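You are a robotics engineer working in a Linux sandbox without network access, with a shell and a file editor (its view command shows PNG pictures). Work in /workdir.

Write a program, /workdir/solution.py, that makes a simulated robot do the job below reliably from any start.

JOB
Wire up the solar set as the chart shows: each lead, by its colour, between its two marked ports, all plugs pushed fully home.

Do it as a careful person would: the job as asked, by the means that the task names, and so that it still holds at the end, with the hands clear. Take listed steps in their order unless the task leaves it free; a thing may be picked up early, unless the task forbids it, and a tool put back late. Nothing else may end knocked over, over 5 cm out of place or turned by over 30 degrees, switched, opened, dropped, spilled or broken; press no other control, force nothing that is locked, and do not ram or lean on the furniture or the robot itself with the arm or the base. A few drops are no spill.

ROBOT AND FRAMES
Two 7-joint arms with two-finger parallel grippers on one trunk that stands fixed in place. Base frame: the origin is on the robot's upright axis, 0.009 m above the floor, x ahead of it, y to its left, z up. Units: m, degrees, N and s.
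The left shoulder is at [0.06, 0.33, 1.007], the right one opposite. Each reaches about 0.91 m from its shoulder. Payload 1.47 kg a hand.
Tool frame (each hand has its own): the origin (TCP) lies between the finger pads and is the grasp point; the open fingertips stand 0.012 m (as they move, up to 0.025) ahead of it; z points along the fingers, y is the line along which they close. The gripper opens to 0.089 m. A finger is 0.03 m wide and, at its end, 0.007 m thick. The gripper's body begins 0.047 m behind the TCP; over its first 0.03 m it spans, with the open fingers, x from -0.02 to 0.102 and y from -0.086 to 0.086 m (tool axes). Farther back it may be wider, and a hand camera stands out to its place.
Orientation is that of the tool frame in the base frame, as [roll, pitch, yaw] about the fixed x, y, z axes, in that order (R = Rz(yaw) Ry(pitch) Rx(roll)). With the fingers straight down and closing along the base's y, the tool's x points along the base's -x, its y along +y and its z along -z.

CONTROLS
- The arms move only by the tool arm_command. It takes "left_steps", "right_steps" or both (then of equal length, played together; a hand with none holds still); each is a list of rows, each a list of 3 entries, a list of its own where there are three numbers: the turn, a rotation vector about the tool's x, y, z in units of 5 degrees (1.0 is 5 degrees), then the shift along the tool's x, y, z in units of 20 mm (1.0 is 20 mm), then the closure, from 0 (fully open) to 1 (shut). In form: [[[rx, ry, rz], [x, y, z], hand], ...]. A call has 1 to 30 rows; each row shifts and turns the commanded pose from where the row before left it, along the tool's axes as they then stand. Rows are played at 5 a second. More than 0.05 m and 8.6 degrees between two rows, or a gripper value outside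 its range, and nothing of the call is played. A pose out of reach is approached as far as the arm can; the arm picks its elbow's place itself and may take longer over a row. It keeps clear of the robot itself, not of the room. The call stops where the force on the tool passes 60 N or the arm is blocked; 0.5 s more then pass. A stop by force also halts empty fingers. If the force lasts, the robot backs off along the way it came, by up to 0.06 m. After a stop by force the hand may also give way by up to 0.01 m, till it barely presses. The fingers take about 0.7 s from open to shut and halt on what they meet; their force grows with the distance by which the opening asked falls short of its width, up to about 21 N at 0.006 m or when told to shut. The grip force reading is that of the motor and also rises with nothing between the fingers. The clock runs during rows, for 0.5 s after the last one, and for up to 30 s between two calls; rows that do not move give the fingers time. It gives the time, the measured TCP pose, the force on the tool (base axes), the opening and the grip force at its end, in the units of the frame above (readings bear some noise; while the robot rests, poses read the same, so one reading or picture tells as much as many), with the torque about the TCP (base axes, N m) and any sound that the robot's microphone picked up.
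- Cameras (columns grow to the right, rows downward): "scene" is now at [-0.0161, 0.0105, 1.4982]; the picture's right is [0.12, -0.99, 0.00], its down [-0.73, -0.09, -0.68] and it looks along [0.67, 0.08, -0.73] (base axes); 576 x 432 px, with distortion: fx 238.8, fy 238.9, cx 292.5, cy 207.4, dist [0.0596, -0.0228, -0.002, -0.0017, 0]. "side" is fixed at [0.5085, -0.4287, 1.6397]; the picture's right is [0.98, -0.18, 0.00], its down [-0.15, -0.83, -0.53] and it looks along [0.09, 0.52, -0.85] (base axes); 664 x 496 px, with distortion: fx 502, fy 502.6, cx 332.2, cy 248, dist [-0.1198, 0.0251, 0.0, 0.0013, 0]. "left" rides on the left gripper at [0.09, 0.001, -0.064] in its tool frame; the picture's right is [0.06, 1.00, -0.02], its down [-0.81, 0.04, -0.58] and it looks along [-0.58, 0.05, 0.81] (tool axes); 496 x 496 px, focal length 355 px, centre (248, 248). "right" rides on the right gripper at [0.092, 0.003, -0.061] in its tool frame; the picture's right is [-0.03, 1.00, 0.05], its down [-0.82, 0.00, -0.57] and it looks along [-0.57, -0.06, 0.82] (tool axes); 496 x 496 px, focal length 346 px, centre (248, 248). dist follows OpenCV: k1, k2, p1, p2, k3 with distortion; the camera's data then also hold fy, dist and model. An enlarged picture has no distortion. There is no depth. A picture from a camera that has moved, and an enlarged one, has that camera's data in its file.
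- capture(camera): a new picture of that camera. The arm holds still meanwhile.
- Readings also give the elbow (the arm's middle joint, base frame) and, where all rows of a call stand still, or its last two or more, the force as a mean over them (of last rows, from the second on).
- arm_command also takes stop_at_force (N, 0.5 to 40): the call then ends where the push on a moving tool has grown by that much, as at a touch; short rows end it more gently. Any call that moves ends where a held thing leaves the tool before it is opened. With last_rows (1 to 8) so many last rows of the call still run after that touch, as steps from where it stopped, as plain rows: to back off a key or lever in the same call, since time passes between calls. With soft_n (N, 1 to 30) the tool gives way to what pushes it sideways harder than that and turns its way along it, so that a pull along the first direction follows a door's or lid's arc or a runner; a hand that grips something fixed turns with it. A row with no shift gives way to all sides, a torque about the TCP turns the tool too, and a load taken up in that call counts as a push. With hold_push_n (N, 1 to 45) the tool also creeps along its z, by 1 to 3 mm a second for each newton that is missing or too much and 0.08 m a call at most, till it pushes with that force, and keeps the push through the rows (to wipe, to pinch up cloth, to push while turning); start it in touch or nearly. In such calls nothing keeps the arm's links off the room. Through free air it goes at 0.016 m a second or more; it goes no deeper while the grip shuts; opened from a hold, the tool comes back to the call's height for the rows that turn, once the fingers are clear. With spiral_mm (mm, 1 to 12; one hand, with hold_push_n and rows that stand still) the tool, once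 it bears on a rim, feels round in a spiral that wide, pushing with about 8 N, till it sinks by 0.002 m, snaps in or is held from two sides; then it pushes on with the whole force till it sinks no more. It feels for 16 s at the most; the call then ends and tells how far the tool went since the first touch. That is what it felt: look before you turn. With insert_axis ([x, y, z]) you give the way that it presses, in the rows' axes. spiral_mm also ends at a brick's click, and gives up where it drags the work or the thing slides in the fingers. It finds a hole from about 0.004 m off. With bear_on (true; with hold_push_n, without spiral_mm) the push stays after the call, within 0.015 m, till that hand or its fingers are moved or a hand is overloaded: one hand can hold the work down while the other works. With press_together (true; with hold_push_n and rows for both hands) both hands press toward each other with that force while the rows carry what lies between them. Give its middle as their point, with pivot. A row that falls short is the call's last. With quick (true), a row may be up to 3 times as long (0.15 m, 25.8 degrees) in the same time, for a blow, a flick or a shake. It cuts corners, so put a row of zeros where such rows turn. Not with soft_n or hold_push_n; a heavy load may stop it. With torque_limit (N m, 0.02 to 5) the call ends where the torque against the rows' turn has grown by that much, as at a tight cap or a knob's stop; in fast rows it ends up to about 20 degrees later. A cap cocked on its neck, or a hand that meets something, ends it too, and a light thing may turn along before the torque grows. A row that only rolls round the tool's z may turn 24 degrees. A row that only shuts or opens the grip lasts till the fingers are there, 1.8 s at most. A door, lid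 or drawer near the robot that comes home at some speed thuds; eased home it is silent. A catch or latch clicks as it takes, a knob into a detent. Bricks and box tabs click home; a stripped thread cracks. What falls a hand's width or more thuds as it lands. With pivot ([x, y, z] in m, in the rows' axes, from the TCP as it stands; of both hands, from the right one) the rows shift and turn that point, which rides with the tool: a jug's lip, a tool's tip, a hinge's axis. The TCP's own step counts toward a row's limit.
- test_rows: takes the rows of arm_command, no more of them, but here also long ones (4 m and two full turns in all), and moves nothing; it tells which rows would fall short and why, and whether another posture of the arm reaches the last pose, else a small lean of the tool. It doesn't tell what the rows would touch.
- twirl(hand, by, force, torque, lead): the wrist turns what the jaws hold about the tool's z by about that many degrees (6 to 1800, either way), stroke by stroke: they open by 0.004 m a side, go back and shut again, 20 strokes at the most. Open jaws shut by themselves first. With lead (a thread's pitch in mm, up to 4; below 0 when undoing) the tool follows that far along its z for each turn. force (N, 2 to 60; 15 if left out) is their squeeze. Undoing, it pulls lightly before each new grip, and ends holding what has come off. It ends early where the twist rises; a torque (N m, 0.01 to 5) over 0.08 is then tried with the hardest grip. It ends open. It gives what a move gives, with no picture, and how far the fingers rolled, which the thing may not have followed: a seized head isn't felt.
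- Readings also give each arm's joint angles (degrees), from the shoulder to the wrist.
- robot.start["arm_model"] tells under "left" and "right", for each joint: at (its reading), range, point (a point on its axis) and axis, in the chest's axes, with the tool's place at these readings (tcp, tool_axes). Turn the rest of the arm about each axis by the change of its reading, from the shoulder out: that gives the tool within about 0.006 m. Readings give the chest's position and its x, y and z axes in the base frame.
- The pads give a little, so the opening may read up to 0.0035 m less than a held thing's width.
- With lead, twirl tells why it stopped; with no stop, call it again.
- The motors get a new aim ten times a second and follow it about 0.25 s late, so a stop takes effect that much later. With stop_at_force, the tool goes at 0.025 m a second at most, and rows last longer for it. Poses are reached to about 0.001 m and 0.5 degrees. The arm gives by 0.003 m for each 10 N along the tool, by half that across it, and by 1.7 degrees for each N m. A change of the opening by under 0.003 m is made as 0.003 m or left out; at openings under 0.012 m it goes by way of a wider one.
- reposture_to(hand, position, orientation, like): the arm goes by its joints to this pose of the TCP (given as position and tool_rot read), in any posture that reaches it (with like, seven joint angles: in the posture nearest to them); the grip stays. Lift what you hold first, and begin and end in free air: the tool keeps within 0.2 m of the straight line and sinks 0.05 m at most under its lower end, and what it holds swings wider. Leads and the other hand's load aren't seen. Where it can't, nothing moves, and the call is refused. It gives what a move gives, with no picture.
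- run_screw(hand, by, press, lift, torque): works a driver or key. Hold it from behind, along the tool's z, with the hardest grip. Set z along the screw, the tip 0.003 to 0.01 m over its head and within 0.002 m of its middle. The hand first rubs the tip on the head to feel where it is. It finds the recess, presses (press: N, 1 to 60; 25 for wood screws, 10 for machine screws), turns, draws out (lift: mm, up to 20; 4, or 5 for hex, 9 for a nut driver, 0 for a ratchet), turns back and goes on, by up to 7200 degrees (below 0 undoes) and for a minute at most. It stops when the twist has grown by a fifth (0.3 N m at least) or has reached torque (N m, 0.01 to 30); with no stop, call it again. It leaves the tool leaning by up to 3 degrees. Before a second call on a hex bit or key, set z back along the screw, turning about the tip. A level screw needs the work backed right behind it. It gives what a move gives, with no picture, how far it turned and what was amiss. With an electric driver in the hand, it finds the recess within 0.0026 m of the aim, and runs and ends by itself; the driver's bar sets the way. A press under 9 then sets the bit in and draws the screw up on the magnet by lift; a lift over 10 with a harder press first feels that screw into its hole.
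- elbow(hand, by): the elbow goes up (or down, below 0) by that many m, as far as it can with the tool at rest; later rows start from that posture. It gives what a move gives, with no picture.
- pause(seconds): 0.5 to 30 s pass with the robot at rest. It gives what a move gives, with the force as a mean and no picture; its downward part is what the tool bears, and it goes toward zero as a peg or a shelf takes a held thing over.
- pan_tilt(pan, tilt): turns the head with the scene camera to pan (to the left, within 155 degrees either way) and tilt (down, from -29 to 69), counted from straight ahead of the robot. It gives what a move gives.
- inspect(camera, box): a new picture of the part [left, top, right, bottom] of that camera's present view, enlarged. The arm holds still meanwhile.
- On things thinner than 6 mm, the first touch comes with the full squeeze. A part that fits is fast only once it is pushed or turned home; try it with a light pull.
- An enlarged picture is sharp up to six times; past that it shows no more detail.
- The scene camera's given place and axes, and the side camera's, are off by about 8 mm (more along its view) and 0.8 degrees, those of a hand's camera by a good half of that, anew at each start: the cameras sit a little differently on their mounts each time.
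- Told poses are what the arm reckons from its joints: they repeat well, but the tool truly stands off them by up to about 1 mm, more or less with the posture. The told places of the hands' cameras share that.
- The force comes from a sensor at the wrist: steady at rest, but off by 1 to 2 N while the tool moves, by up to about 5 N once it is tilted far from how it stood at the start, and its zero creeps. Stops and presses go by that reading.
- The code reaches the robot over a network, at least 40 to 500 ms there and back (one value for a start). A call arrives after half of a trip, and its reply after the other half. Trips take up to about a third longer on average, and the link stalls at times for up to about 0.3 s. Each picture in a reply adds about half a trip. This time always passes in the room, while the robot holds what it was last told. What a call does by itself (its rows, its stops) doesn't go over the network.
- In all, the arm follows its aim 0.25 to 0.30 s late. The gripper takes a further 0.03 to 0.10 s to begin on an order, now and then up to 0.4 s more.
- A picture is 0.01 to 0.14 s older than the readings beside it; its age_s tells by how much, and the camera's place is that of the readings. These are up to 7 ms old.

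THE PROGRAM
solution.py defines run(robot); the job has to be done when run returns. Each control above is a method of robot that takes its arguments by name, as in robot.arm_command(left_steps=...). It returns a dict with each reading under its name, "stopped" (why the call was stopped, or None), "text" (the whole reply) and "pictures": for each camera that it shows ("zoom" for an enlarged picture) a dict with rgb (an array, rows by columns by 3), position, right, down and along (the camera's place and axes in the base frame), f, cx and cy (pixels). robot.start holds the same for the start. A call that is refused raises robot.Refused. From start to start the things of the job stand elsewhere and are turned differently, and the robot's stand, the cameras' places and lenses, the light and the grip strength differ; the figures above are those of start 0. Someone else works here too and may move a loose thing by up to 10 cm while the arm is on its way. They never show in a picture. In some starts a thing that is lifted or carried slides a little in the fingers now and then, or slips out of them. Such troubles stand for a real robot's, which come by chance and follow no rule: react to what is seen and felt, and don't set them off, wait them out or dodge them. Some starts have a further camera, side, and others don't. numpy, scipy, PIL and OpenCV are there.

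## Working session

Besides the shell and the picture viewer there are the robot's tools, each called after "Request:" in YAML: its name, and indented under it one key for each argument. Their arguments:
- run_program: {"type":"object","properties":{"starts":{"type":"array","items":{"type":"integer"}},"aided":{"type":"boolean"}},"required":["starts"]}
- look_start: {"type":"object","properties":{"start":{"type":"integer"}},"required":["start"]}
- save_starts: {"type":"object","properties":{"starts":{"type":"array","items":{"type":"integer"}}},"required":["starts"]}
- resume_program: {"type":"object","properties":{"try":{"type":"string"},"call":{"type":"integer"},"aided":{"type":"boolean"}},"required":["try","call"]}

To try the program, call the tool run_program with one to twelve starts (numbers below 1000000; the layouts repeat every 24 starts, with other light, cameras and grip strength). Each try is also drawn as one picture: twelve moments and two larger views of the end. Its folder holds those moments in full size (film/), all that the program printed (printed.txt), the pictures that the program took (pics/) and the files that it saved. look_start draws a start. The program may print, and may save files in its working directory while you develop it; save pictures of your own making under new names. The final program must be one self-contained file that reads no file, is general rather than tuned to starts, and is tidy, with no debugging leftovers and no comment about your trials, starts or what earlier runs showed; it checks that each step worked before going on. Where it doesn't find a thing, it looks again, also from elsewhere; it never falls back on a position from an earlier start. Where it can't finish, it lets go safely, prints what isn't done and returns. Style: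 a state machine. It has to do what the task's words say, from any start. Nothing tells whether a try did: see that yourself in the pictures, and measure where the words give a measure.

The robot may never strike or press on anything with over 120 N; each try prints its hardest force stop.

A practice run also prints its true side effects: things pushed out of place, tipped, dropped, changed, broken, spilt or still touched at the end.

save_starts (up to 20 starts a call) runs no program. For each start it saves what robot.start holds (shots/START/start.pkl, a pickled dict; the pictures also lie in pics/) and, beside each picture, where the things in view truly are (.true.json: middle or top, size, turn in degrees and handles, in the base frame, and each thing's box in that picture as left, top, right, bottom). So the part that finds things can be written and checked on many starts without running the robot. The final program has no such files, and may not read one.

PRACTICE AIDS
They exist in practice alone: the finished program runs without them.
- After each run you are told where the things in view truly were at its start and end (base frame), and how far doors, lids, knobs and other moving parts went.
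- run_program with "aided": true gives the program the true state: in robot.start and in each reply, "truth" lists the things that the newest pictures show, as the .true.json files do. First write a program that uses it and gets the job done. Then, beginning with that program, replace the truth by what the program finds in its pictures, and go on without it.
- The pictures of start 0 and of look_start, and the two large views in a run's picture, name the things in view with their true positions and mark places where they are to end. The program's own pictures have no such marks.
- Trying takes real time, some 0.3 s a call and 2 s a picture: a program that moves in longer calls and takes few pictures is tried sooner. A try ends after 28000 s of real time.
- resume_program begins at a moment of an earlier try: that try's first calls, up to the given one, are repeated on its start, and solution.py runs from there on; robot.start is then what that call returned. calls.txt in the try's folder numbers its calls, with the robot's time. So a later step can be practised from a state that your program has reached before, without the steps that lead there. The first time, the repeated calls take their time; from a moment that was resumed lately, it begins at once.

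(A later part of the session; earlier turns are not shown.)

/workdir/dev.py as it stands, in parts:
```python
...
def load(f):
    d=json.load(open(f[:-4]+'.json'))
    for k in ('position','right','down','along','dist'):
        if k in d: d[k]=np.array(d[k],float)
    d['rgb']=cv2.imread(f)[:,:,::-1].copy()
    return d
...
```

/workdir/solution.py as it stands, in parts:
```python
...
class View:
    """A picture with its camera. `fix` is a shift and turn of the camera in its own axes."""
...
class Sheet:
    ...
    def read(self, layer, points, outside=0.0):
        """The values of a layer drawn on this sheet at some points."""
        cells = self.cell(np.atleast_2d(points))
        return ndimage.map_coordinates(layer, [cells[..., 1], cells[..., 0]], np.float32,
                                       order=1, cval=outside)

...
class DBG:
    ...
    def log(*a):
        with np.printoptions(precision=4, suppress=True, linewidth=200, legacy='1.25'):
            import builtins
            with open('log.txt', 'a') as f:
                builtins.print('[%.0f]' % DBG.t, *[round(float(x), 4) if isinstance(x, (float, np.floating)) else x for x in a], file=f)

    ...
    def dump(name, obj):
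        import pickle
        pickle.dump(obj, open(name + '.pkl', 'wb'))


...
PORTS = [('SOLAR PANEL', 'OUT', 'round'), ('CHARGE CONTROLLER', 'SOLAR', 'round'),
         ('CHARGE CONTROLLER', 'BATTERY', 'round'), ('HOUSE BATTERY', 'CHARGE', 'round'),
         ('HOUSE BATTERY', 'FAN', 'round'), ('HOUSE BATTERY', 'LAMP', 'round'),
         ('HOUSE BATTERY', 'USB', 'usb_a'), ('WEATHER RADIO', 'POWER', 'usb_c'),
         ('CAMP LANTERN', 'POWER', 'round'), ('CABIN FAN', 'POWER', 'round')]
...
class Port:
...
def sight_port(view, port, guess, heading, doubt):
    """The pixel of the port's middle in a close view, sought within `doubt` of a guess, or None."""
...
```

View /tmp/m.png

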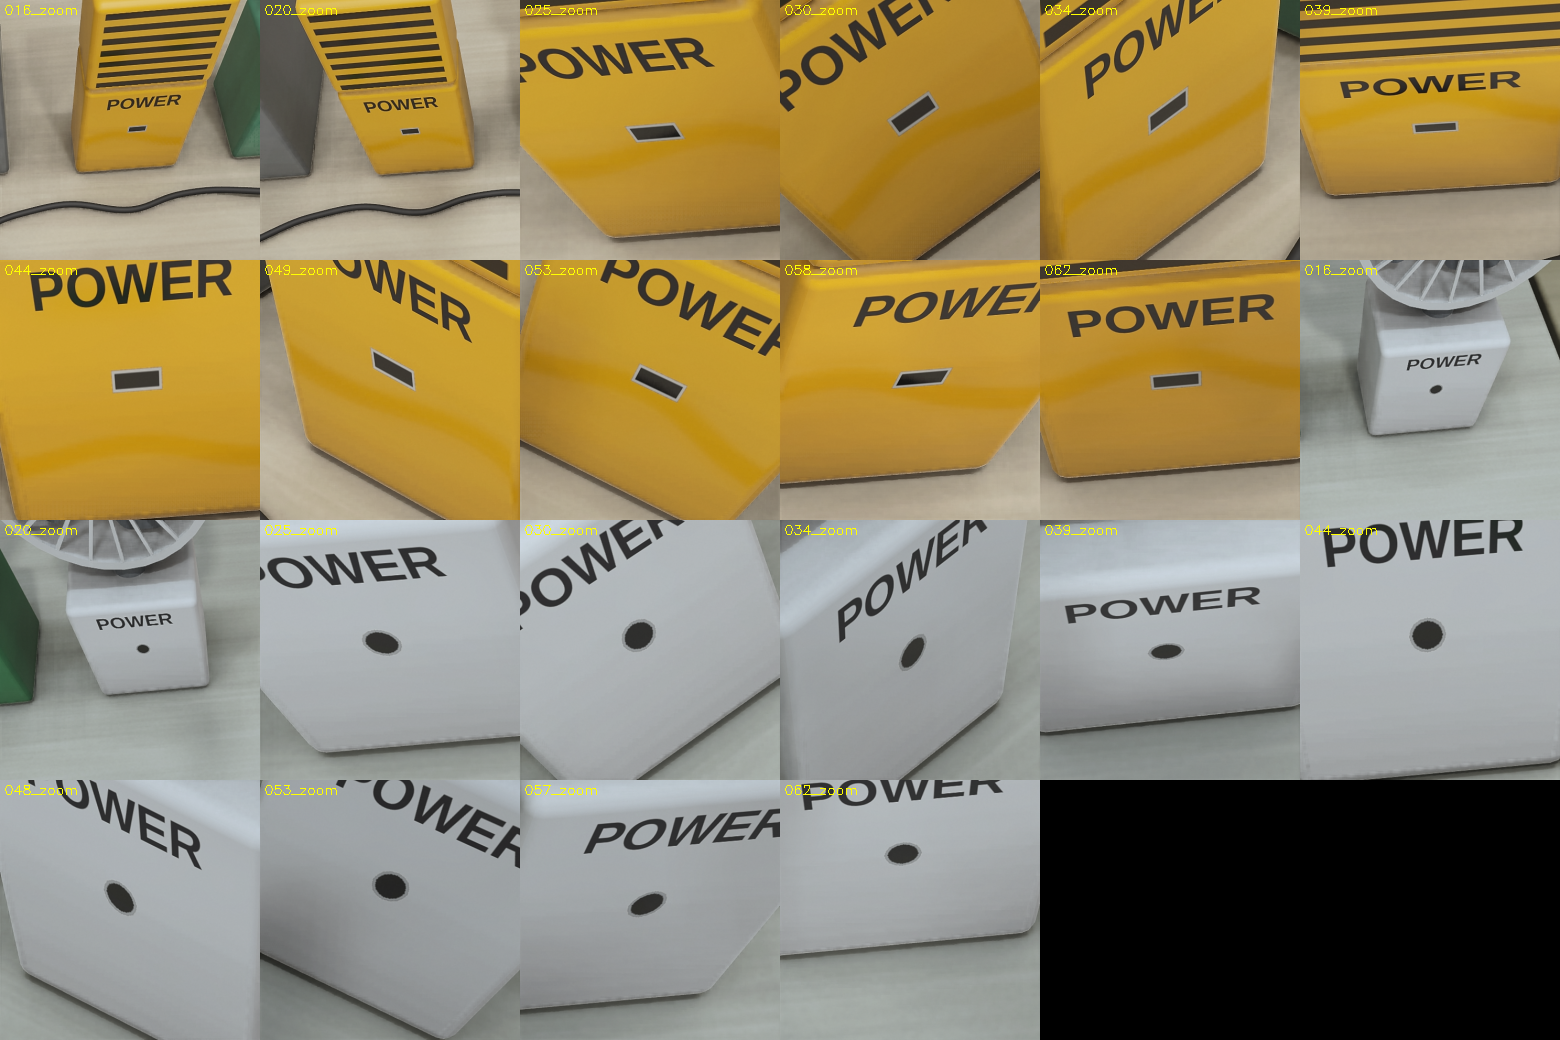

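```bash
cd /workdir && head -75 runs/043_start81/calls.txt | cut -c1-150 | sed -n 1,70p; cat dev.py | head -40
```

```text
1 3.7 s reposture_to
2 7.3 s reposture_to
3 7.5 s capture
4 7.9 s inspect
5 8.2 s inspect
6 8.5 s inspect
7 8.7 s inspect
8 11.4 s capture
9 11.7 s inspect
10 15.2 s reposture_to
11 15.4 s test_rows
12 17.0 s arm_command
13 18.1 s pause
14 18.3 s inspect
15 18.8 s test_rows
16 20.3 s arm_command
17 21.5 s pause
18 21.7 s inspect
19 22.1 s test_rows
20 23.4 s arm_command
21 24.6 s pause
22 24.8 s inspect
23 25.1 s test_rows
24 26.8 s arm_command
25 28.0 s pause
26 28.2 s inspect
27 28.5 s test_rows
28 30.2 s arm_command
29 31.3 s pause
30 31.5 s inspect
31 31.8 s test_rows
32 34.4 s arm_command
33 35.5 s pause
34 35.7 s inspect
35 36.0 s test_rows
36 38.4 s arm_command
37 39.6 s pause
38 39.7 s inspect
39 40.0 s test_rows
40 44.4 s arm_command
41 45.6 s pause
42 45.8 s inspect
43 46.1 s test_rows
44 48.4 s arm_command
45 49.6 s pause
46 49.8 s inspect
47 50.1 s test_rows
48 51.8 s arm_command
49 53.0 s pause
50 53.2 s inspect
51 53.5 s test_rows
52 54.8 s arm_command
53 56.0 s pause
54 56.2 s inspect
55 56.7 s test_rows
56 58.2 s arm_command
57 59.4 s pause
58 59.6 s inspect
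59 59.9 s test_rows
60 62.2 s arm_command
61 63.4 s pause
62 63.6 s inspect
63 68.0 s arm_command
64 71.3 s reposture_to
65 73.8 s reposture_to
66 73.9 s test_rows
67 75.5 s arm_command
68 76.7 s pause
69 76.8 s inspect
70 77.3 s test_rows
import json,cv2,numpy as np
def load(f):
    d=json.load(open(f[:-4]+'.json'))
    for k in ('position','right','down','along','dist'):
        if k in d: d[k]=np.array(d[k],float)
    d['rgb']=cv2.imread(f)[:,:,::-1].copy()
    return d
def ray(p,uv):
    d=p['along']+p['right']*(uv[0]-p['cx'])/p['f']+p['down']*(uv[1]-p['cy'])/p['f']
    return p['position'],d/np.linalg.norm(d)
def tri(rs):
    A=sum(np.eye(3)-np.outer(d,d) for o,d in rs); b=sum((np.eye(3)-np.outer(d,d))@o for o,d in rs)
    return np.linalg.solve(A,b)
```

```bash
cd /workdir && cat > exp/calset.py <<'E'
# collects calibration sightings of all runs
import sys,glob,re,pickle,numpy as np
sys.path.insert(0,'/workdir')
import solution as S, dev
out=[]
for r in sorted(glob.glob('/workdir/runs/0[34]*_start*')):
    try:
        L=open(r+'/log.txt').read().splitlines()
        info=pickle.load(open(r+'/ports.pkl','rb'))
    except Exception as e: continue
    T=[float(l.split()[1]) for l in open(r+'/calls.txt') if len(l.split())>3 and l.split()[3] in('inspect','capture')]
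    P=sorted((f for f in glob.glob(r+'/pics/*.png') if '/000_' not in f),key=lambda f:int(f.split('/')[-1].split('_')[0]))
    if len(T)!=len(P): continue
    for arm in('right','left'):
        l=[x for x in L if 'adjust '+arm in x]
        if not l: continue
        l=l[0]; t=float(l[1:l.index(']')])
        place=np.array(re.findall(r'\[([^\]]*)\]',l)[-1].split(),float)
        name=min(info['ports'],key=lambda p:np.linalg.norm(p[2]-place))
        i=[p[0] for p in info['ports']].index(name[0])
        port=S.Port(*S.PORTS[i],place)
        fs=[p for tt,p in zip(T,P) if tt<=t+1 and 'zoom' in p][-11:]
        sg=[]
        for f in fs:
            d=dev.load(f); v=S.View(d)
            if np.linalg.norm(v.origin-place)>0.45: continue
            px=S.sight_port(v,port,place,info['heading'],0.012)
            if px is not None:
                d.pop('rgb'); sg.append((d,px,f))
        z=np.median([p[2][2] for p in info['ports']])
        out.append(dict(run=r.split('/')[-1],arm=arm,i=i,place=place,sg=sg,heading=info['heading'],cam=dev.load(r+f'/pics/000_{arm}.png')))
        out[-1]['cam'].pop('rgb')
print(len(out)); pickle.dump(out,open('/workdir/exp/calset.pkl','wb'))
E
time python3 exp/calset.py 2>&1 | tail; ls runs/043_start81 | grep -v jpg; tail -30 runs/043_start81/printed.txt
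```

```text
74
calls.txt
film
film.png
give.txt
log.txt
pics
ports.pkl
printed.txt
snap_0117.pkl
snap_0162.pkl
snap_0203.pkl
snap_0248.pkl
snap_0289.pkl
snap_0364.pkl
snap_0387.pkl
snap_0455.pkl
snap_0499.pkl
snap_0530.pkl
snap_0550.pkl
snap_0591.pkl
snap_0655.pkl
snap_0671.pkl
snap_0750.pkl
snap_0764.pkl
snap_0807.pkl
snap_0868.pkl
snap_0885.pkl
snap_0926.pkl
snap_1031.pkl
snap_1090.pkl
snap_1211.pkl
snap_1284.pkl
snap_1377.pkl
snap_1523.pkl
snap_1564.pkl
snap_1665.pkl
snap_1737.pkl
snap_1807.pkl
snap_1928.pkl
solution.py
steps.txt
real	1m18.570s
user	0m34.637s
sys	0m5.071s
```

```bash
cd /workdir && cat > exp/calfit.py <<'E'
import sys,pickle,numpy as np
sys.path.insert(0,'/workdir')
import solution as S
from scipy.optimize import least_squares
from scipy.spatial.transform import Rotation as R
D=pickle.load(open('/workdir/exp/calset.pkl','rb'))
np.set_printoptions(precision=2,suppress=True,linewidth=220)
def prep(c):
    O=[];A=[];X=[]
    for d,px,f in c['sg']:
        v=S.View(dict(d,rgb=np.zeros((496,496,3))))
        O.append(v.told_origin);A.append(v.told_axes);X.append((px-v.centre)/v.focal)
    return np.array(O),np.array(A),np.array(X)
def fit(c,extra):
    O,A,X=prep(c)
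    def res(p):
        fix=p[:6];P=c['place']+p[6:9];e=dict(zip(extra,p[9:]))
        cc=np.einsum('ni,nij->nj',P-O,A)-fix[:3]; cc=cc@R.from_rotvec(fix[3:]).as_matrix()
        xy=cc[:,:2]/cc[:,2:]
        r2=(xy**2).sum(1,keepdims=True)
        xy=xy*(1+e.get('f',0)+e.get('k',0)*r2)
        m=(xy-X)*cc[:,2:]/0.0002
        return np.concatenate([m.ravel(),fix/S.HAND_CAMERA_DOUBT,p[9:]/0.03])
    s=least_squares(res,np.zeros(9+len(extra)),x_scale=1e-3)
    m=s.fun[:2*len(O)].reshape(-1,2)*0.2
    cov=np.linalg.inv(s.jac.T@s.jac)
    return s.x,m,np.sqrt(np.diag(cov))
if __name__=='__main__':
  for c in D:
    if len(c['sg'])<9: continue
    s=f"{c['run']:14} {c['arm']:5} {c['i']} n{len(c['sg'])}"
    for extra in([],['f'],['k']):
        x,m,sd=fit(c,extra)
        s+=' | %.2f %.2f %s z%+.1f'%(np.linalg.norm(m,axis=1).mean(),np.linalg.norm(m,axis=1).max(),x[9:]*100,x[8]*1000)
    print(s)
E
python3 exp/calfit.py 2>&1 | tail -80
```

```text
031_start44    right 8 n11 | 0.14 0.23 [] z+0.0 | 0.14 0.23 [0.02] z+0.0 | 0.14 0.24 [-0.96] z-0.0
031_start44    left  5 n11 | 0.16 0.42 [] z+0.1 | 0.16 0.42 [0.11] z+0.1 | 0.14 0.32 [-1.89] z-0.0
031_start49    right 9 n11 | 0.36 1.01 [] z+0.1 | 0.34 1.01 [-0.8] z+0.1 | 0.34 1.02 [1.45] z+0.1
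031_start49    left  2 n11 | 0.17 0.23 [] z+0.0 | 0.16 0.25 [-0.32] z+0.0 | 0.16 0.24 [-0.54] z-0.0
031_start55    right 6 n11 | 0.11 0.22 [] z-0.0 | 0.11 0.23 [-0.23] z+0.0 | 0.11 0.21 [-0.21] z-0.0
031_start55    left  4 n11 | 0.17 0.30 [] z-0.0 | 0.17 0.28 [0.28] z-0.0 | 0.16 0.26 [-0.9] z-0.1
031_start57    right 7 n11 | 0.11 0.20 [] z+0.0 | 0.11 0.20 [-0.44] z+0.0 | 0.11 0.20 [-0.12] z-0.0
031_start57    left  4 n11 | 0.26 0.49 [] z-0.2 | 0.23 0.49 [-1.25] z-0.1 | 0.25 0.50 [1.7] z-0.0
031_start60    right 3 n11 | 0.19 0.41 [] z-0.0 | 0.18 0.40 [0.45] z-0.0 | 0.18 0.31 [-1.4] z-0.2
031_start60    left  0 n11 | 0.06 0.13 [] z+0.0 | 0.06 0.10 [-0.26] z+0.0 | 0.06 0.13 [-0.11] z+0.0
031_start63    right 9 n11 | 0.16 0.28 [] z-0.0 | 0.13 0.27 [-0.78] z+0.0 | 0.13 0.26 [1.45] z+0.0
031_start63    left  7 n11 | 0.16 0.26 [] z-0.0 | 0.16 0.27 [-0.11] z-0.0 | 0.15 0.30 [0.72] z-0.0
032_start50    right 9 n11 | 0.16 0.21 [] z+0.0 | 0.15 0.23 [-0.32] z+0.0 | 0.16 0.21 [-0.22] z-0.0
032_start50    left  7 n11 | 0.14 0.24 [] z+0.0 | 0.14 0.24 [-0.02] z+0.0 | 0.13 0.22 [-0.96] z-0.1
032_start51    right 1 n11 | 0.23 0.34 [] z+0.1 | 0.21 0.32 [0.57] z+0.1 | 0.23 0.34 [0.07] z+0.1
032_start51    left  1 n11 | 0.94 1.86 [] z-1.7 | 0.93 1.87 [0.77] z-1.8 | 0.95 1.73 [1.91] z-1.7
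032_start52    right 4 n11 | 0.12 0.19 [] z+0.0 | 0.12 0.19 [0.31] z+0.0 | 0.12 0.19 [0.25] z+0.1
032_start52    left  1 n11 | 0.15 0.26 [] z+0.0 | 0.14 0.25 [-0.2] z+0.0 | 0.15 0.26 [0.54] z+0.1
032_start53    right 1 n11 | 0.14 0.35 [] z-0.1 | 0.12 0.35 [-0.53] z-0.1 | 0.13 0.28 [1.32] z-0.1
032_start56    right 0 n11 | 0.10 0.16 [] z-0.0 | 0.10 0.16 [-0.21] z-0.0 | 0.10 0.16 [0.14] z-0.0
032_start56    left  0 n11 | 0.27 0.46 [] z+0.2 | 0.26 0.41 [-0.6] z+0.2 | 0.27 0.43 [0.61] z+0.2
032_start58    right 4 n11 | 0.18 0.29 [] z-0.0 | 0.18 0.29 [-0.12] z-0.0 | 0.18 0.30 [-0.16] z-0.0
032_start58    left  2 n11 | 0.16 0.34 [] z-0.1 | 0.15 0.34 [0.18] z-0.1 | 0.16 0.31 [0.56] z-0.0
032_start64    right 3 n11 | 0.11 0.29 [] z-0.0 | 0.11 0.29 [-0.06] z-0.0 | 0.11 0.23 [-1.16] z-0.1
032_start64    left  2 n11 | 0.13 0.27 [] z-0.0 | 0.13 0.27 [-0.16] z-0.0 | 0.14 0.26 [0.18] z-0.0
032_start65    right 7 n11 | 0.18 0.38 [] z+0.1 | 0.17 0.39 [0.39] z+0.0 | 0.18 0.38 [-0.46] z+0.0
032_start65    left  4 n11 | 0.13 0.21 [] z-0.0 | 0.13 0.21 [0.22] z-0.0 | 0.13 0.21 [0.07] z-0.0
032_start66    right 0 n11 | 0.13 0.22 [] z-0.0 | 0.13 0.22 [0.04] z-0.0 | 0.13 0.20 [0.84] z+0.0
035_start50    right 9 n11 | 0.15 0.25 [] z-0.0 | 0.13 0.25 [-0.54] z+0.0 | 0.14 0.19 [-1.07] z-0.1
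035_start50    left  7 n11 | 0.13 0.21 [] z-0.0 | 0.13 0.21 [-0.03] z-0.0 | 0.13 0.21 [-0.42] z-0.0
035_start52    right 4 n11 | 0.10 0.19 [] z-0.0 | 0.09 0.19 [-0.22] z-0.0 | 0.10 0.19 [0.13] z-0.0
035_start52    left  1 n11 | 0.15 0.38 [] z-0.1 | 0.14 0.38 [-0.42] z-0.0 | 0.13 0.26 [2.05] z+0.1
035_start53    right 1 n11 | 0.10 0.16 [] z-0.0 | 0.10 0.17 [-0.18] z-0.1 | 0.10 0.16 [-0.24] z-0.0
035_start55    right 6 n11 | 0.13 0.18 [] z-0.0 | 0.13 0.20 [-0.32] z-0.0 | 0.13 0.18 [-0.53] z-0.0
035_start55    left  4 n11 | 0.14 0.33 [] z-0.0 | 0.13 0.32 [0.55] z-0.0 | 0.14 0.33 [-0.15] z-0.0
035_start64    right 3 n11 | 0.13 0.27 [] z+0.0 | 0.13 0.27 [-0.02] z+0.0 | 0.13 0.27 [-0.51] z-0.0
035_start64    left  2 n11 | 0.15 0.28 [] z+0.0 | 0.15 0.28 [0.22] z+0.0 | 0.15 0.26 [-0.54] z-0.0
035_start76    right 4 n11 | 0.17 0.35 [] z-0.0 | 0.17 0.33 [-0.5] z-0.0 | 0.16 0.27 [1.31] z+0.0
035_start76    left  1 n11 | 0.14 0.29 [] z+0.0 | 0.14 0.29 [0.12] z+0.0 | 0.14 0.27 [-0.75] z-0.0
037_start54    right 6 n11 | 0.13 0.29 [] z-0.0 | 0.13 0.29 [-0.49] z-0.0 | 0.13 0.29 [0.18] z-0.0
037_start54    left  4 n11 | 0.15 0.33 [] z+0.0 | 0.13 0.33 [-0.51] z+0.0 | 0.11 0.22 [2.14] z+0.1
037_start62    right 9 n11 | 0.11 0.25 [] z-0.1 | 0.09 0.23 [0.46] z-0.1 | 0.10 0.25 [-0.41] z-0.1
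037_start62    left  7 n11 | 0.24 0.43 [] z-0.1 | 0.24 0.43 [-0.02] z-0.1 | 0.23 0.44 [1.09] z+0.0
037_start67    left  8 n11 | 0.14 0.26 [] z+0.0 | 0.14 0.24 [0.38] z+0.0 | 0.14 0.26 [0.61] z+0.1
037_start68    right 9 n11 | 0.35 0.69 [] z-0.0 | 0.34 0.70 [-0.45] z-0.0 | 0.32 0.52 [-3.36] z-0.2
037_start68    left  5 n11 | 0.14 0.32 [] z+0.0 | 0.14 0.32 [-0.17] z+0.0 | 0.14 0.26 [-0.81] z-0.0
037_start69    right 5 n11 | 0.25 0.46 [] z-0.1 | 0.24 0.45 [-0.33] z-0.1 | 0.25 0.46 [-0.14] z-0.1
037_start69    left  3 n11 | 0.16 0.35 [] z-0.0 | 0.16 0.33 [-0.58] z-0.0 | 0.16 0.35 [0.24] z-0.0
037_start70    right 0 n11 | 0.19 0.34 [] z+0.0 | 0.19 0.31 [0.38] z+0.0 | 0.19 0.34 [-0.06] z+0.0
037_start71    right 3 n11 | 0.09 0.17 [] z+0.0 | 0.09 0.15 [0.27] z+0.0 | 0.08 0.15 [-0.67] z-0.0
037_start71    left  1 n11 | 0.15 0.30 [] z+0.0 | 0.14 0.34 [0.27] z+0.0 | 0.14 0.30 [1.27] z+0.1
037_start75    right 1 n11 | 0.20 0.26 [] z-0.0 | 0.19 0.27 [0.56] z+0.0 | 0.19 0.24 [-1.49] z-0.0
037_start75    left  4 n11 | 0.26 0.62 [] z+0.2 | 0.26 0.62 [-0.34] z+0.2 | 0.26 0.44 [-2.35] z+0.1
043_start73    right 6 n11 | 0.17 0.42 [] z-0.0 | 0.16 0.42 [-0.29] z+0.0 | 0.17 0.36 [0.96] z+0.1
043_start73    left  2 n11 | 0.18 0.30 [] z+0.0 | 0.17 0.28 [-0.44] z+0.0 | 0.17 0.30 [-0.96] z-0.0
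043_start74    right 9 n11 | 0.56 1.12 [] z+1.6 | 0.53 1.08 [-1.12] z+1.7 | 0.56 1.12 [0.24] z+1.7
043_start74    left  7 n11 | 0.16 0.40 [] z-0.2 | 0.15 0.35 [-0.68] z-0.2 | 0.15 0.40 [-0.84] z-0.2
043_start77    right 1 n11 | 0.13 0.32 [] z+0.0 | 0.13 0.32 [-0.2] z+0.0 | 0.13 0.32 [-0.21] z+0.0
043_start79    right 8 n11 | 0.29 0.66 [] z+0.4 | 0.29 0.65 [-0.54] z+0.4 | 0.29 0.64 [-0.25] z+0.4
043_start79    left  4 n11 | 0.21 0.35 [] z+0.0 | 0.20 0.32 [-0.66] z+0.1 | 0.21 0.30 [0.78] z+0.1
043_start80    right 0 n11 | 0.12 0.21 [] z+0.1 | 0.12 0.22 [0.34] z+0.1 | 0.12 0.22 [0.22] z+0.1
043_start81    right 7 n11 | 0.90 1.93 [] z+3.2 | 0.88 1.88 [-1.56] z+3.2 | 0.91 1.79 [-2.51] z+3.1
043_start81    left  4 n11 | 0.10 0.27 [] z+0.1 | 0.10 0.26 [-0.07] z+0.1 | 0.10 0.27 [0.06] z+0.1
043_start84    right 3 n11 | 0.09 0.18 [] z-0.0 | 0.09 0.17 [0.2] z-0.0 | 0.09 0.16 [-0.39] z-0.0
043_start84    left  0 n11 | 0.16 0.32 [] z-0.0 | 0.16 0.32 [0.02] z-0.0 | 0.15 0.27 [1.24] z+0.1
043_start87    right 9 n11 | 0.20 0.34 [] z+0.0 | 0.20 0.35 [0.19] z+0.0 | 0.20 0.34 [-0.28] z+0.0
043_start87    left  7 n11 | 0.18 0.39 [] z-0.0 | 0.18 0.39 [0.23] z-0.0 | 0.18 0.36 [-0.6] z-0.0
043_start88    right 3 n11 | 0.17 0.44 [] z-0.1 | 0.17 0.43 [-0.09] z-0.1 | 0.17 0.40 [-1.51] z-0.2
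043_start88    left  2 n11 | 0.15 0.34 [] z+0.0 | 0.15 0.34 [-0.18] z+0.0 | 0.15 0.34 [-0.16] z+0.0
043_start89    right 7 n11 | 0.18 0.30 [] z+0.0 | 0.18 0.31 [0.22] z+0.0 | 0.18 0.30 [-0.46] z+0.0
043_start89    left  4 n11 | 0.16 0.22 [] z+0.0 | 0.16 0.22 [-0.12] z+0.0 | 0.16 0.22 [0.52] z+0.0
043_start90    right 0 n11 | 0.09 0.21 [] z+0.0 | 0.10 0.21 [-0.29] z+0.0 | 0.08 0.17 [1.04] z+0.1
043_start92    right 9 n11 | 0.09 0.19 [] z-0.0 | 0.09 0.19 [-0.32] z-0.0 | 0.08 0.13 [1.07] z+0.0
043_start92    left  6 n11 | 0.24 0.49 [] z+0.0 | 0.22 0.37 [1.31] z+0.0 | 0.23 0.48 [-1.41] z-0.1
```

```bash
cd /workdir && sed -n 1,400p src/70*
```

```text
# ---------------------------------------------------------------- the state machine

MOST_ATTEMPTS = 20          # for one port, pulling its lead into the open included
HARDEST_PUSH = 44.0         # N
# For each new grip on a plug, the tries: mm left of and over the port, and the most N with which to bear on its rim.
AIMS = [[(0, 0, 15), (0, -2, 13), (0, 2, 13), (2, 0, 13), (-2, 0, 13)],
        [(0, 0, 30), (0, -3.5, 15), (0, 3.5, 15)]]


@dataclass(eq=False)
class Errand:
    """The plug that is being dealt with."""
    port: Port
    grip: Grip
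    plug: Plug = None
    hold: np.ndarray = None      # where the fingers are to take hold
    dragged: str = ''            # for a drag: the colour of the lead that is to be moved
    drag: tuple = None           # and the shift and turn that it is to get
    haul: list = None            # for a lead that hangs from the table: the hand's way along it
    shoulder: np.ndarray = None  # of a held plug: the middle of its body's front, in tool axes
    skew: float = 0.0            # and by how many degrees it sits turned between the fingers
    socket: np.ndarray = None    # where the held plug is to meet its port
    missed: bool = False         # its tip has met the rim
    snapped: bool = False        # it has been heard to snap home
    gap: float = 0.0             # between the body of a plug in its port and the device's face
    presses: int = 0             # that the plug has got from behind

    @property
    def arm(self):
        return self.grip.arm

    @property
    def askew(self):
        return abs(self.skew) > 4 or abs(self.shoulder[1]) > 4 * MM


class Wiring:
    """Each state is a method that does one step, checks it and returns the next state."""

    def __init__(self, robot):
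        self.bench = Bench(robot)
        self.errand = None
        self.view = None
        self.loose = {}          # for each colour, its plugs that lie on the table
        self.cords = {}          # and, once it is plugged in, its lead from there on
        self.failures = []       # errands that went wrong
        self.crowded = set()     # ports whose plugs have had no room for the fingers since a lead was last moved
        self.to_check = []       # ports whose plugs are to be looked at next
        self.checked = set()     # ports that have been looked at since a lead was last moved
        self.further_looks = 0
        self.dice = np.random.default_rng(0)

    def run(self):
        state = self.find_ports
        while state:
            DBG.log('>>', state.__name__, self.errand and (str(self.errand.port), self.errand.arm.name) if state.__name__ in ('take_plug', 'drag_lead', 'haul_lead') else '')  # DBG
            try:
                state = state()
            except (Setback, self.bench.robot.Refused) as setback:
                DBG.log('SETBACK', setback)  # DBG
                if not self.errand:
                    print(f'Giving up: {setback}.')
                state = self.recover if self.errand else self.finish if state != self.finish else None

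    # ------------------------------------------------------------ looking and choosing

    def find_ports(self):
        self.bench.find_ports()
        return self.read_chart

    def read_chart(self):
        self.bench.read_chart()
        return self.measure_row

    def measure_row(self):
        """Measures the outermost ports from close by, which also lines up the head's camera."""
        bench = self.bench
        by_place = sorted(bench.ports, key=lambda port: bench.left_of(port.point))
        for end in (by_place[:4], by_place[:-5:-1]):
            for port in end:
                pose = socket_pose(bench, port)
                with contextlib.suppress(Setback):
                    bench.measure(max(bench.arms, key=lambda arm: arm.kinematics.comfort(*pose)), port)
                    break
                DBG.log('SETBACK measure_row', port)  # DBG
        if not any(port.as_seen_by for port in bench.ports):
            raise Setback('no port could be measured')
        return self.survey

    def survey(self):
        self.errand = None
        DBG.snapshot(self)  # DBG
        return self.take_stock(self.bench.survey())

    def look_again(self):
        """Looks from a hand for a lead that the head has found no way to take."""
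        bench = self.bench
        ports = [port for port in bench.ports if not port.filled]
        rounds, which = divmod(self.further_looks, len(ports))
        self.further_looks += 1
        left = np.clip(bench.left_of(ports[which].point) + (0, 0.15, -0.15)[rounds % 3], -0.3, 0.3)
        with contextlib.suppress(Setback):
            return self.take_stock(bench.survey_by_hand(left))
        return self.survey

    def take_stock(self, view):
        """Finds the leads in a view of the table; a loose plug too many casts doubt on those that are plugged in."""
        self.view = view
        for colour in COLOURS:
            plugs = view.plugs(colour)
            filled = [port for port in self.bench.ports if port.colour == colour and port.filled]
            self.loose[colour] = plugs[:2 - len(filled)]
            if sum(plug.score > 0.85 for plug in plugs) + len(filled) > 2:
                self.to_check += [port for port in filled if port not in self.checked.union(self.to_check)]
            if filled:
                self.cords[colour] = view.hanging_cord(colour, [port.point for port in filled], self.loose[colour])
        DBG.survey(self)  # DBG
        return self.next_check if self.to_check else self.choose

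    def open_ports(self, colour):
        return [port for port in self.bench.ports if port.colour == colour and not port.filled]

    def partner(self, port):
        return next(other for other in self.bench.ports if other.colour == port.colour and other is not port)

    def lead_ends(self, colour):
        """For each open port of a lead: the port, its plug, and the lead from that end on."""
        ports, plugs = self.open_ports(colour), self.loose[colour]
        if len(ports) < 2:
            cords = [self.cords[colour][::-1]] * len(ports)
        else:
            tips = [plug.point(BODY_LENGTH / 2) for plug in plugs]
            sure = all(plug.score > 0.75 for plug in plugs)
            cords = [self.view.cord(colour, *tips)] if sure else [self.view.cord(colour, tip) for tip in tips]
            cords = (cords + [cords[0][::-1]])[:2]
        ends = [(plug, cord) if plug else self.unseen_end(colour, cord)
                for plug, cord in itertools.zip_longest(plugs, cords) if plug or len(cord) > 4]
        if colour == 'black' and len(plugs) == 2:
            ports.sort(key=lambda port: PLUG_SIZES[port.kind][0])
            ends.sort(key=lambda end: end[0].width)
        else:
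            ports.sort(key=lambda port: self.bench.left_of(port.point))
            ends.sort(key=lambda end: self.bench.left_of(end[0].middle))
        return [(port, *end) for port, end in zip(ports, ends)]

    def unseen_end(self, colour, cord):
        """The likely plug at the beginning of a cord, and the cord with what may hang over the table's edge."""
        if self.bench.table_margin(cord[0]) < 0.015:
            cord = np.vstack([cord[0] + np.outer(np.arange(12, 0, -1) * CORD_STEP, unit(cord[0] - cord[4])), cord])
        return end_plug(colour, cord[::4]), cord

    def choose(self):
        """Picks a plug to pull out of a corner before other leads cover it, or else the easiest to plug in."""
        bench, errands = self.bench, []
        for port, plug, cord in (end for colour in COLOURS for end in self.lead_ends(colour)):
            if port.attempts < MOST_ATTEMPTS:
                errands += self.edge_errands(port, cord) + self.hauling_errands(port, plug, cord)
                errands += (self.plug_errands(port, plug, cord)
                            or self.drag_errands(port, plug, cord) + self.clearing_errands(port, plug))
        DBG.log('choose', [(e.port.colour, e.port.label, e.arm.name[0], 'H' if e.haul else 'T' if not e.dragged else 'P' if e.plug else e.dragged[:3], round(float(e.grip.cost), 1)) for e in errands])  # DBG
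        if errands:
            self.errand = min(errands, key=lambda errand: errand.grip.cost + 0.4 * errand.port.attempts)
            self.errand.port.attempts += 1
            self.checked.clear()
            return self.haul_lead if self.errand.haul else self.drag_lead if self.errand.dragged else self.measure_port
        if self.further_looks < 8 and any(not port.filled and port.attempts < MOST_ATTEMPTS for port in bench.ports):
            return self.look_again
        self.to_check = sorted((port for port in bench.ports if port.filled and port not in self.checked),
                               key=lambda port: (port.plugged_by.side, bench.left_of(port.point)))
        return self.next_check if self.to_check else self.finish

    def plug_errands(self, port, plug, cord):
        """Ways to take a plug straight to its port."""
        errands = []
        for arm in self.bench.arms:
            failures = self.failures_at(port, arm, plug.middle)
            grip = failures < 2 and port not in self.crowded and plug_grip(self.bench, self.view, arm, plug, port)
            if grip:
                doubts = 2 * (failures + port.missed_by.count(arm)) + (not self.bench.sightings[arm])
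                grip.cost += self.order_cost(port) + self.aftermath(port, plug, cord) + doubts
                errands.append(Errand(port, grip, plug, plug.middle))
        return errands

    def failures_at(self, port, arm, place, dragged=''):
        return sum((errand.port, errand.arm, errand.dragged) == (port, arm, dragged)
                   and level_distance(errand.hold, place) < 0.02 for errand in self.failures)

    def order_cost(self, port):
        """Higher for a lead that will hang around others which are not yet done."""
        low, high = sorted(self.bench.left_of(end.point) for end in (port, self.partner(port)))
        return 6 * len({other.colour for other in self.bench.ports
                        if not other.filled and low < self.bench.left_of(other.point) < high})

    def aftermath(self, port, plug, cord):
        """Higher for a move that shoves slack across the table, buries the other end or covers other plugs."""
        bench, outward, partner = self.bench, -ahead(self.bench.heading), self.partner(port)
        far_end, cost = partner.point, -2.0       # a lead that is fast at one end only may spring off the table
        if not partner.filled and len(cord) > 30:
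            links = cord[:14:-4]
            drawn = trailed(links, at_height(port.point + outward * 0.075 - links[-1], 0))
            before, after = (resting_cost(bench, self.view, end_plug(port.colour, line), partner)
                             for line in (links, drawn))
            slack = level_distance(plug.middle, cord[-1]) - level_distance(port.point + outward * 0.07, cord[-1])
            far_end, cost = drawn[0], 20 * max(slack - 0.05, 0) + 0.5 * np.clip(after - before, 0, 5)
        bow = 0.17 if partner.filled else 0.11
        corners = [port.point, port.point + outward * bow, far_end + outward * bow * partner.filled, far_end]
        t = np.linspace(0, 1, 40)[:, None]
        curve = np.hstack([(1 - t) ** 3, 3 * t * (1 - t) ** 2, 3 * t ** 2 * (1 - t), t ** 3]) @ corners
        return cost + 3.5 * hindrance(curve, self.other_plugs(port.colour))

    def other_plugs(self, *colours):
        return [plug for colour in COLOURS if colour not in colours for plug in self.loose[colour]]

    def chance(self, port):
        """A random cost that grows with the attempts, so that what has not helped is not done over and over."""
        return self.dice.random() * 0.2 * port.attempts

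    def drag_errands(self, port, plug, cord):
        """Ways to take hold of a lead near a plug that cannot be taken where it lies, and to move it."""
        bench, partner, chance = self.bench, self.partner(port), functools.partial(self.chance, port)
        holds = [(cord[:i + 1], heading_of(cord[i - 2] - cord[i + 2]), CORD_WIDTH)
                 for i in range(9 if plug.score else 3, len(cord) - 8, 2) if cord[i, 2] < bench.table + 0.015]
        if len(cord) > 8:
            body = plug.point(np.array([BODY_LENGTH / 2, -2 * MM]))
            holds.insert(0, (body, plug.heading, PLUG_SIZES[port.kind][0]))
        grips = []
        for tail, heading, thickness in holds:
            if len(tail) > 44 and len(grips) > 2:
                break
            grip = drag_grip(bench, self.view, bench.arms, port.colour, tail[-1], heading, thickness)
            if grip:
                grip.cost += 1.2 + len(tail) / 12 + chance()
                grip.cost += 2 * self.failures_at(port, grip.arm, tail[-1], port.colour)
                grips.append((grip, tail))
        cornered = bench.table_margin(plug.middle) < 0 or plug.score and not any(
            plug_grip(bench, self.view, arm, plug, port) for arm in bench.arms)
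        errands = []
        for grip, tail in sorted(grips, key=lambda option: option[0].cost)[:3]:
            cost, *drag = best_drag(bench, self.view, port, tail, cord[len(tail) + 1:],
                                    partner.point if partner.filled else None, self.other_plugs(port.colour), chance)
            if cornered and port.attempts < 5 and grip.crowd < CROWDED:
                grip.cost = (grip.cost + cost) / 5 - 3
            else:
                grip.cost += cost + self.order_cost(port)
            if cost < np.inf:
                errands.append(Errand(port, grip, plug if len(tail) == 2 else None, tail[-1], port.colour, drag))
        return errands

    def clearing_errands(self, port, plug):
        """Ways to move other leads off a plug."""
        bench, chance, errands = self.bench, functools.partial(self.chance, port), []
        for colour in other_colours(port.colour):
            line = self.cords[colour] if len(self.open_ports(colour)) < 2 else self.view.cord(colour)
            if len(line) < 20 or hindrance(line, [plug]) < 1:
                continue
            options = [(cord_grip(bench, self.view, colour, line, i), i) for i in range(10, len(line) - 10, 2)
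                       if level_distance(line[i], plug.middle) < 0.07]
            for grip, i in sorted((option for option in options if option[0]), key=lambda option: option[0].cost)[:5]:
                cost, *drag = best_clearing(bench, line, i, plug, self.other_plugs(colour, port.colour), chance)
                grip.cost += 5 + cost + 2 * self.failures_at(port, grip.arm, line[i], colour) + self.order_cost(port)
                if cost < np.inf:
                    errands.append(Errand(port, grip, None, line[i], colour, drag))
        return errands

    def edge_errands(self, port, cord):
        """Ways to draw a loose lead in from the table's edge, over which it would slide when one end is carried off."""
        bench, errands = self.bench, []
        if NO_EDGE: return []  # DBG
        margins = bench.table_edges[2] - bench.out_of(cord[:len(cord) // 2 + 1])
        if self.partner(port).filled or len(cord) < 30 or margins.min() > 8 * MM or port.attempts > 5:
            return []
        for i in (i for i in range(10, len(margins)) if 0.01 < margins[i] < 0.02):
            grip = cord_grip(bench, self.view, port.colour, cord, i)
            if grip:
                shift = ahead(bench.heading) * 0.045
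                grip.cost += (self.order_cost(port) - 1 + 2 * self.failures_at(port, grip.arm, cord[i], port.colour)
                              + 2 * hindrance(cord[i - 10:i + 10] + shift, self.other_plugs(port.colour)))
                errands.append(Errand(port, grip, None, cord[i], port.colour, (shift, 0.0)))
        return errands

    def hauling_errands(self, port, plug, cord):
        """Ways to fetch the loose end of a lead that hangs down from the table."""
        bench, partner, errands = self.bench, self.partner(port), []
        if not partner.filled or plug.score or bench.table_margin(plug.middle) > 0:
            return []
        hanging = (level_distance(port.point, partner.point) + SPARE_LENGTH
                   - CORD_STEP * np.sum(bench.table_margin(cord) > 0))
        for arm in bench.arms:
            cost, way = hauling_way(bench, self.view, arm, port, partner.point, cord)
            if len(way) > 4:
                cost += self.failures_at(port, arm, way[0][0], port.colour) + self.chance(port) - 18 * hanging
                errands.append(Errand(port, Grip(arm, *way[0], 0.05, cost), None, way[0][0], port.colour, haul=way))
        return errands

    # ------------------------------------------------------------ handling a lead

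    def lower_onto(self, grip, onward, highest):
        """Brings the open fingers down until they touch, `highest` over the table at most; gives that height."""
        bench, arm = self.bench, grip.arm
        if not bench.fly(arm, grip.position + UP * 0.05, grip.axes, grip.opening, [(grip.position, grip.axes)] + onward):
            raise Setback(f'the {arm.name} arm cannot follow the way')
        if arm.move(grip.position + UP * 0.016, stop_at_force=5):
            arm.settle(arm.aim, 0.7 * MM)
            arm.move(arm.aim - UP * 0.022, stride=1.2 * MM, stop_at_force=3)
        touch = (arm.position + arm.axes @ HEEL)[2]
        DBG.log('touch', (touch - self.bench.table) * 1000, touch, arm.force, bool(arm.stopped))  # DBG
        if not arm.stopped or touch - bench.table > highest:
            raise Setback('the fingers did not come down on the table')
        rise = max(bench.table + CORD_WIDTH - touch, 0.5 * MM) + MM if grip.raised else 0.0
        arm.move(at_height(arm.aim, arm.position[2] + HEEL_GAP + rise))
        return touch

    def drag_lead(self):
        """Takes hold of a lead and moves it, so that a plug comes to lie in the open."""
        bench, errand, arm, colour = self.bench, self.errand, self.errand.arm, self.errand.dragged
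        bench.see_to_camera(arm, errand.port.attempts)
        hold = errand.hold
        axes = tool_axes(heading_of(errand.grip.axes[:, 0]), 35)
        if errand.plug:
            view, plug = self.look_at_plug(axes)
            holds = [(plug.point(along * MM), plug.heading, max(plug.width, 0.011)) for along in (-4, 4, 10)]
        else:
            view = bench.look_down(arm, colour, hold, axes)
            cord = view.cord(colour)
            holds = [(cord[i], heading_of(cord[i - 2] - cord[i + 2]), CORD_WIDTH) for i in range(2, len(cord) - 2)
                     if level_distance(cord[i], hold) < 0.014]
            DBG.near(self, view, [])  # DBG
        grips = [(drag_grip(bench, view, [arm], colour, *hold), *hold) for hold in holds]
        grips = [option for option in grips if option[0]]
        if not grips:
            raise Setback(f'the {colour} lead cannot be taken where it was seen')
        grip, point, heading, _ = min(grips, key=lambda option: option[0].cost + 10 * level_distance(option[1], hold))
        errand.grip = grip
        shift, turn = errand.drag
        skew = wrap(2 * (heading_of(grip.axes[:, 0]) - heading)) / 2
        swing = Rotation.from_euler('z', np.clip(turn - skew, -55, 55), degrees=True).as_matrix()
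        goal = point + shift + swing @ (grip.position - point) + UP * (3 * MM + CORD_WIDTH * grip.raised)
        axes = swing @ grip.axes
        while bench.clearance(goal, axes, grip.opening) < 8 * MM:
            goal -= ahead(bench.heading) * 5 * MM
        lift = UP * 0.014
        way = [(grip.position + lift, grip.axes), ((grip.position + goal) / 2 + lift, grip.axes), (goal + lift, axes)]
        DBG.log('drag', colour, bool(errand.plug), grip.raised, bench.in_row_measures(point), bench.in_row_measures(point + shift), 'turn %.0f skew %.0f tilt %.0f crowd %.0f' % (turn, skew, np.degrees(np.arccos(-grip.axes[2, 2])), grip.crowd))  # DBG
        self.lower_onto(grip, way, 9 * MM)
        arm.set_opening(0)
        DBG.log('drag width', arm.width, arm.force)  # DBG
        if arm.width < 0.8 * MM:
            raise Setback(f'the fingers missed the {colour} lead')
        arm.move(arm.aim + UP * 3 * MM)
        if not arm.follow(way, stop_at_force=7):
            self.slacken(arm)
            raise Setback(f'the {colour} lead did not come along')
        near_plug = any(level_distance(plug.middle, point) < 0.07 for plug in self.loose[colour])
        if abs(turn) > 30 and near_plug and errand.port.attempts > 1 and self.partner(errand.port).filled:
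            self.overbend(arm, np.sign(turn))
        arm.move(goal, axes, stop_at_force=3)
        return self.leave_lead

    def overbend(self, arm, side):
        """Turns a held plug well past the way it is to lie, and back, so that its cord keeps some of the bend."""
        bench, pivot, poses = self.bench, arm.aim + arm.aim_axes @ HEEL, [(arm.aim, arm.aim_axes)]
        for angle in range(15, 91, 15):
            swing = Rotation.from_euler('z', side * angle, degrees=True).as_matrix()
            pose = pivot + swing @ (arm.aim - pivot), swing @ arm.aim_axes
            if not (bench.clearance(*pose, 0.02) > 0.01 and bench.wrist_passes(arm, [pose])
                    and arm.can_follow(poses + [pose])):
                break
            poses.append(pose)
        DBG.log('overbend', len(poses) * 15 - 15)  # DBG
        arm.follow(poses, stop_at_force=7)
        arm.move(*poses[0], stop_at_force=10)

    def haul_lead(self):
        """Stands the open fingers astride a cord and moves them along the table, so that its hanging end comes up."""
        errand, arm = self.errand, self.errand.arm
        self.lower_onto(errand.grip, errand.haul, 3 * MM)
        lift = UP * (arm.aim[2] - errand.grip.position[2] + 0.7 * MM)
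        if not arm.follow([(position + lift, axes) for position, axes in errand.haul], 0.02, stop_at_force=6):
            self.slacken(arm)
            raise Setback(f'the {errand.port.colour} lead did not come along')
        return self.leave_lead

    def leave_lead(self):
        errand = self.errand
        self.let_go(errand.arm, errand.grip.opening)
        self.crowded.clear()
        self.failures = [failure for failure in self.failures if failure.dragged or failure.port is not errand.port]
        self.failures.append(errand)    # should the lead spring back to this place, another way is better
        return self.survey

    def look_at_plug(self, axes):
        """A close view of the errand's plug, and the plug as it lies now."""
        arm, plug = self.errand.arm, self.errand.plug
        aside = tool_axes(heading_of(plug.middle - arm.kinematics.shoulder), 15)
        for pose in ((axes, 0.23), (aside, 0.32)):
            view = self.bench.look_down(arm, plug.colour, plug.middle, *pose)
            near = [found for found in view.plugs(plug.colour) if level_distance(found.middle, plug.middle) < 0.03]
            DBG.near(self, view, near)  # DBG
```

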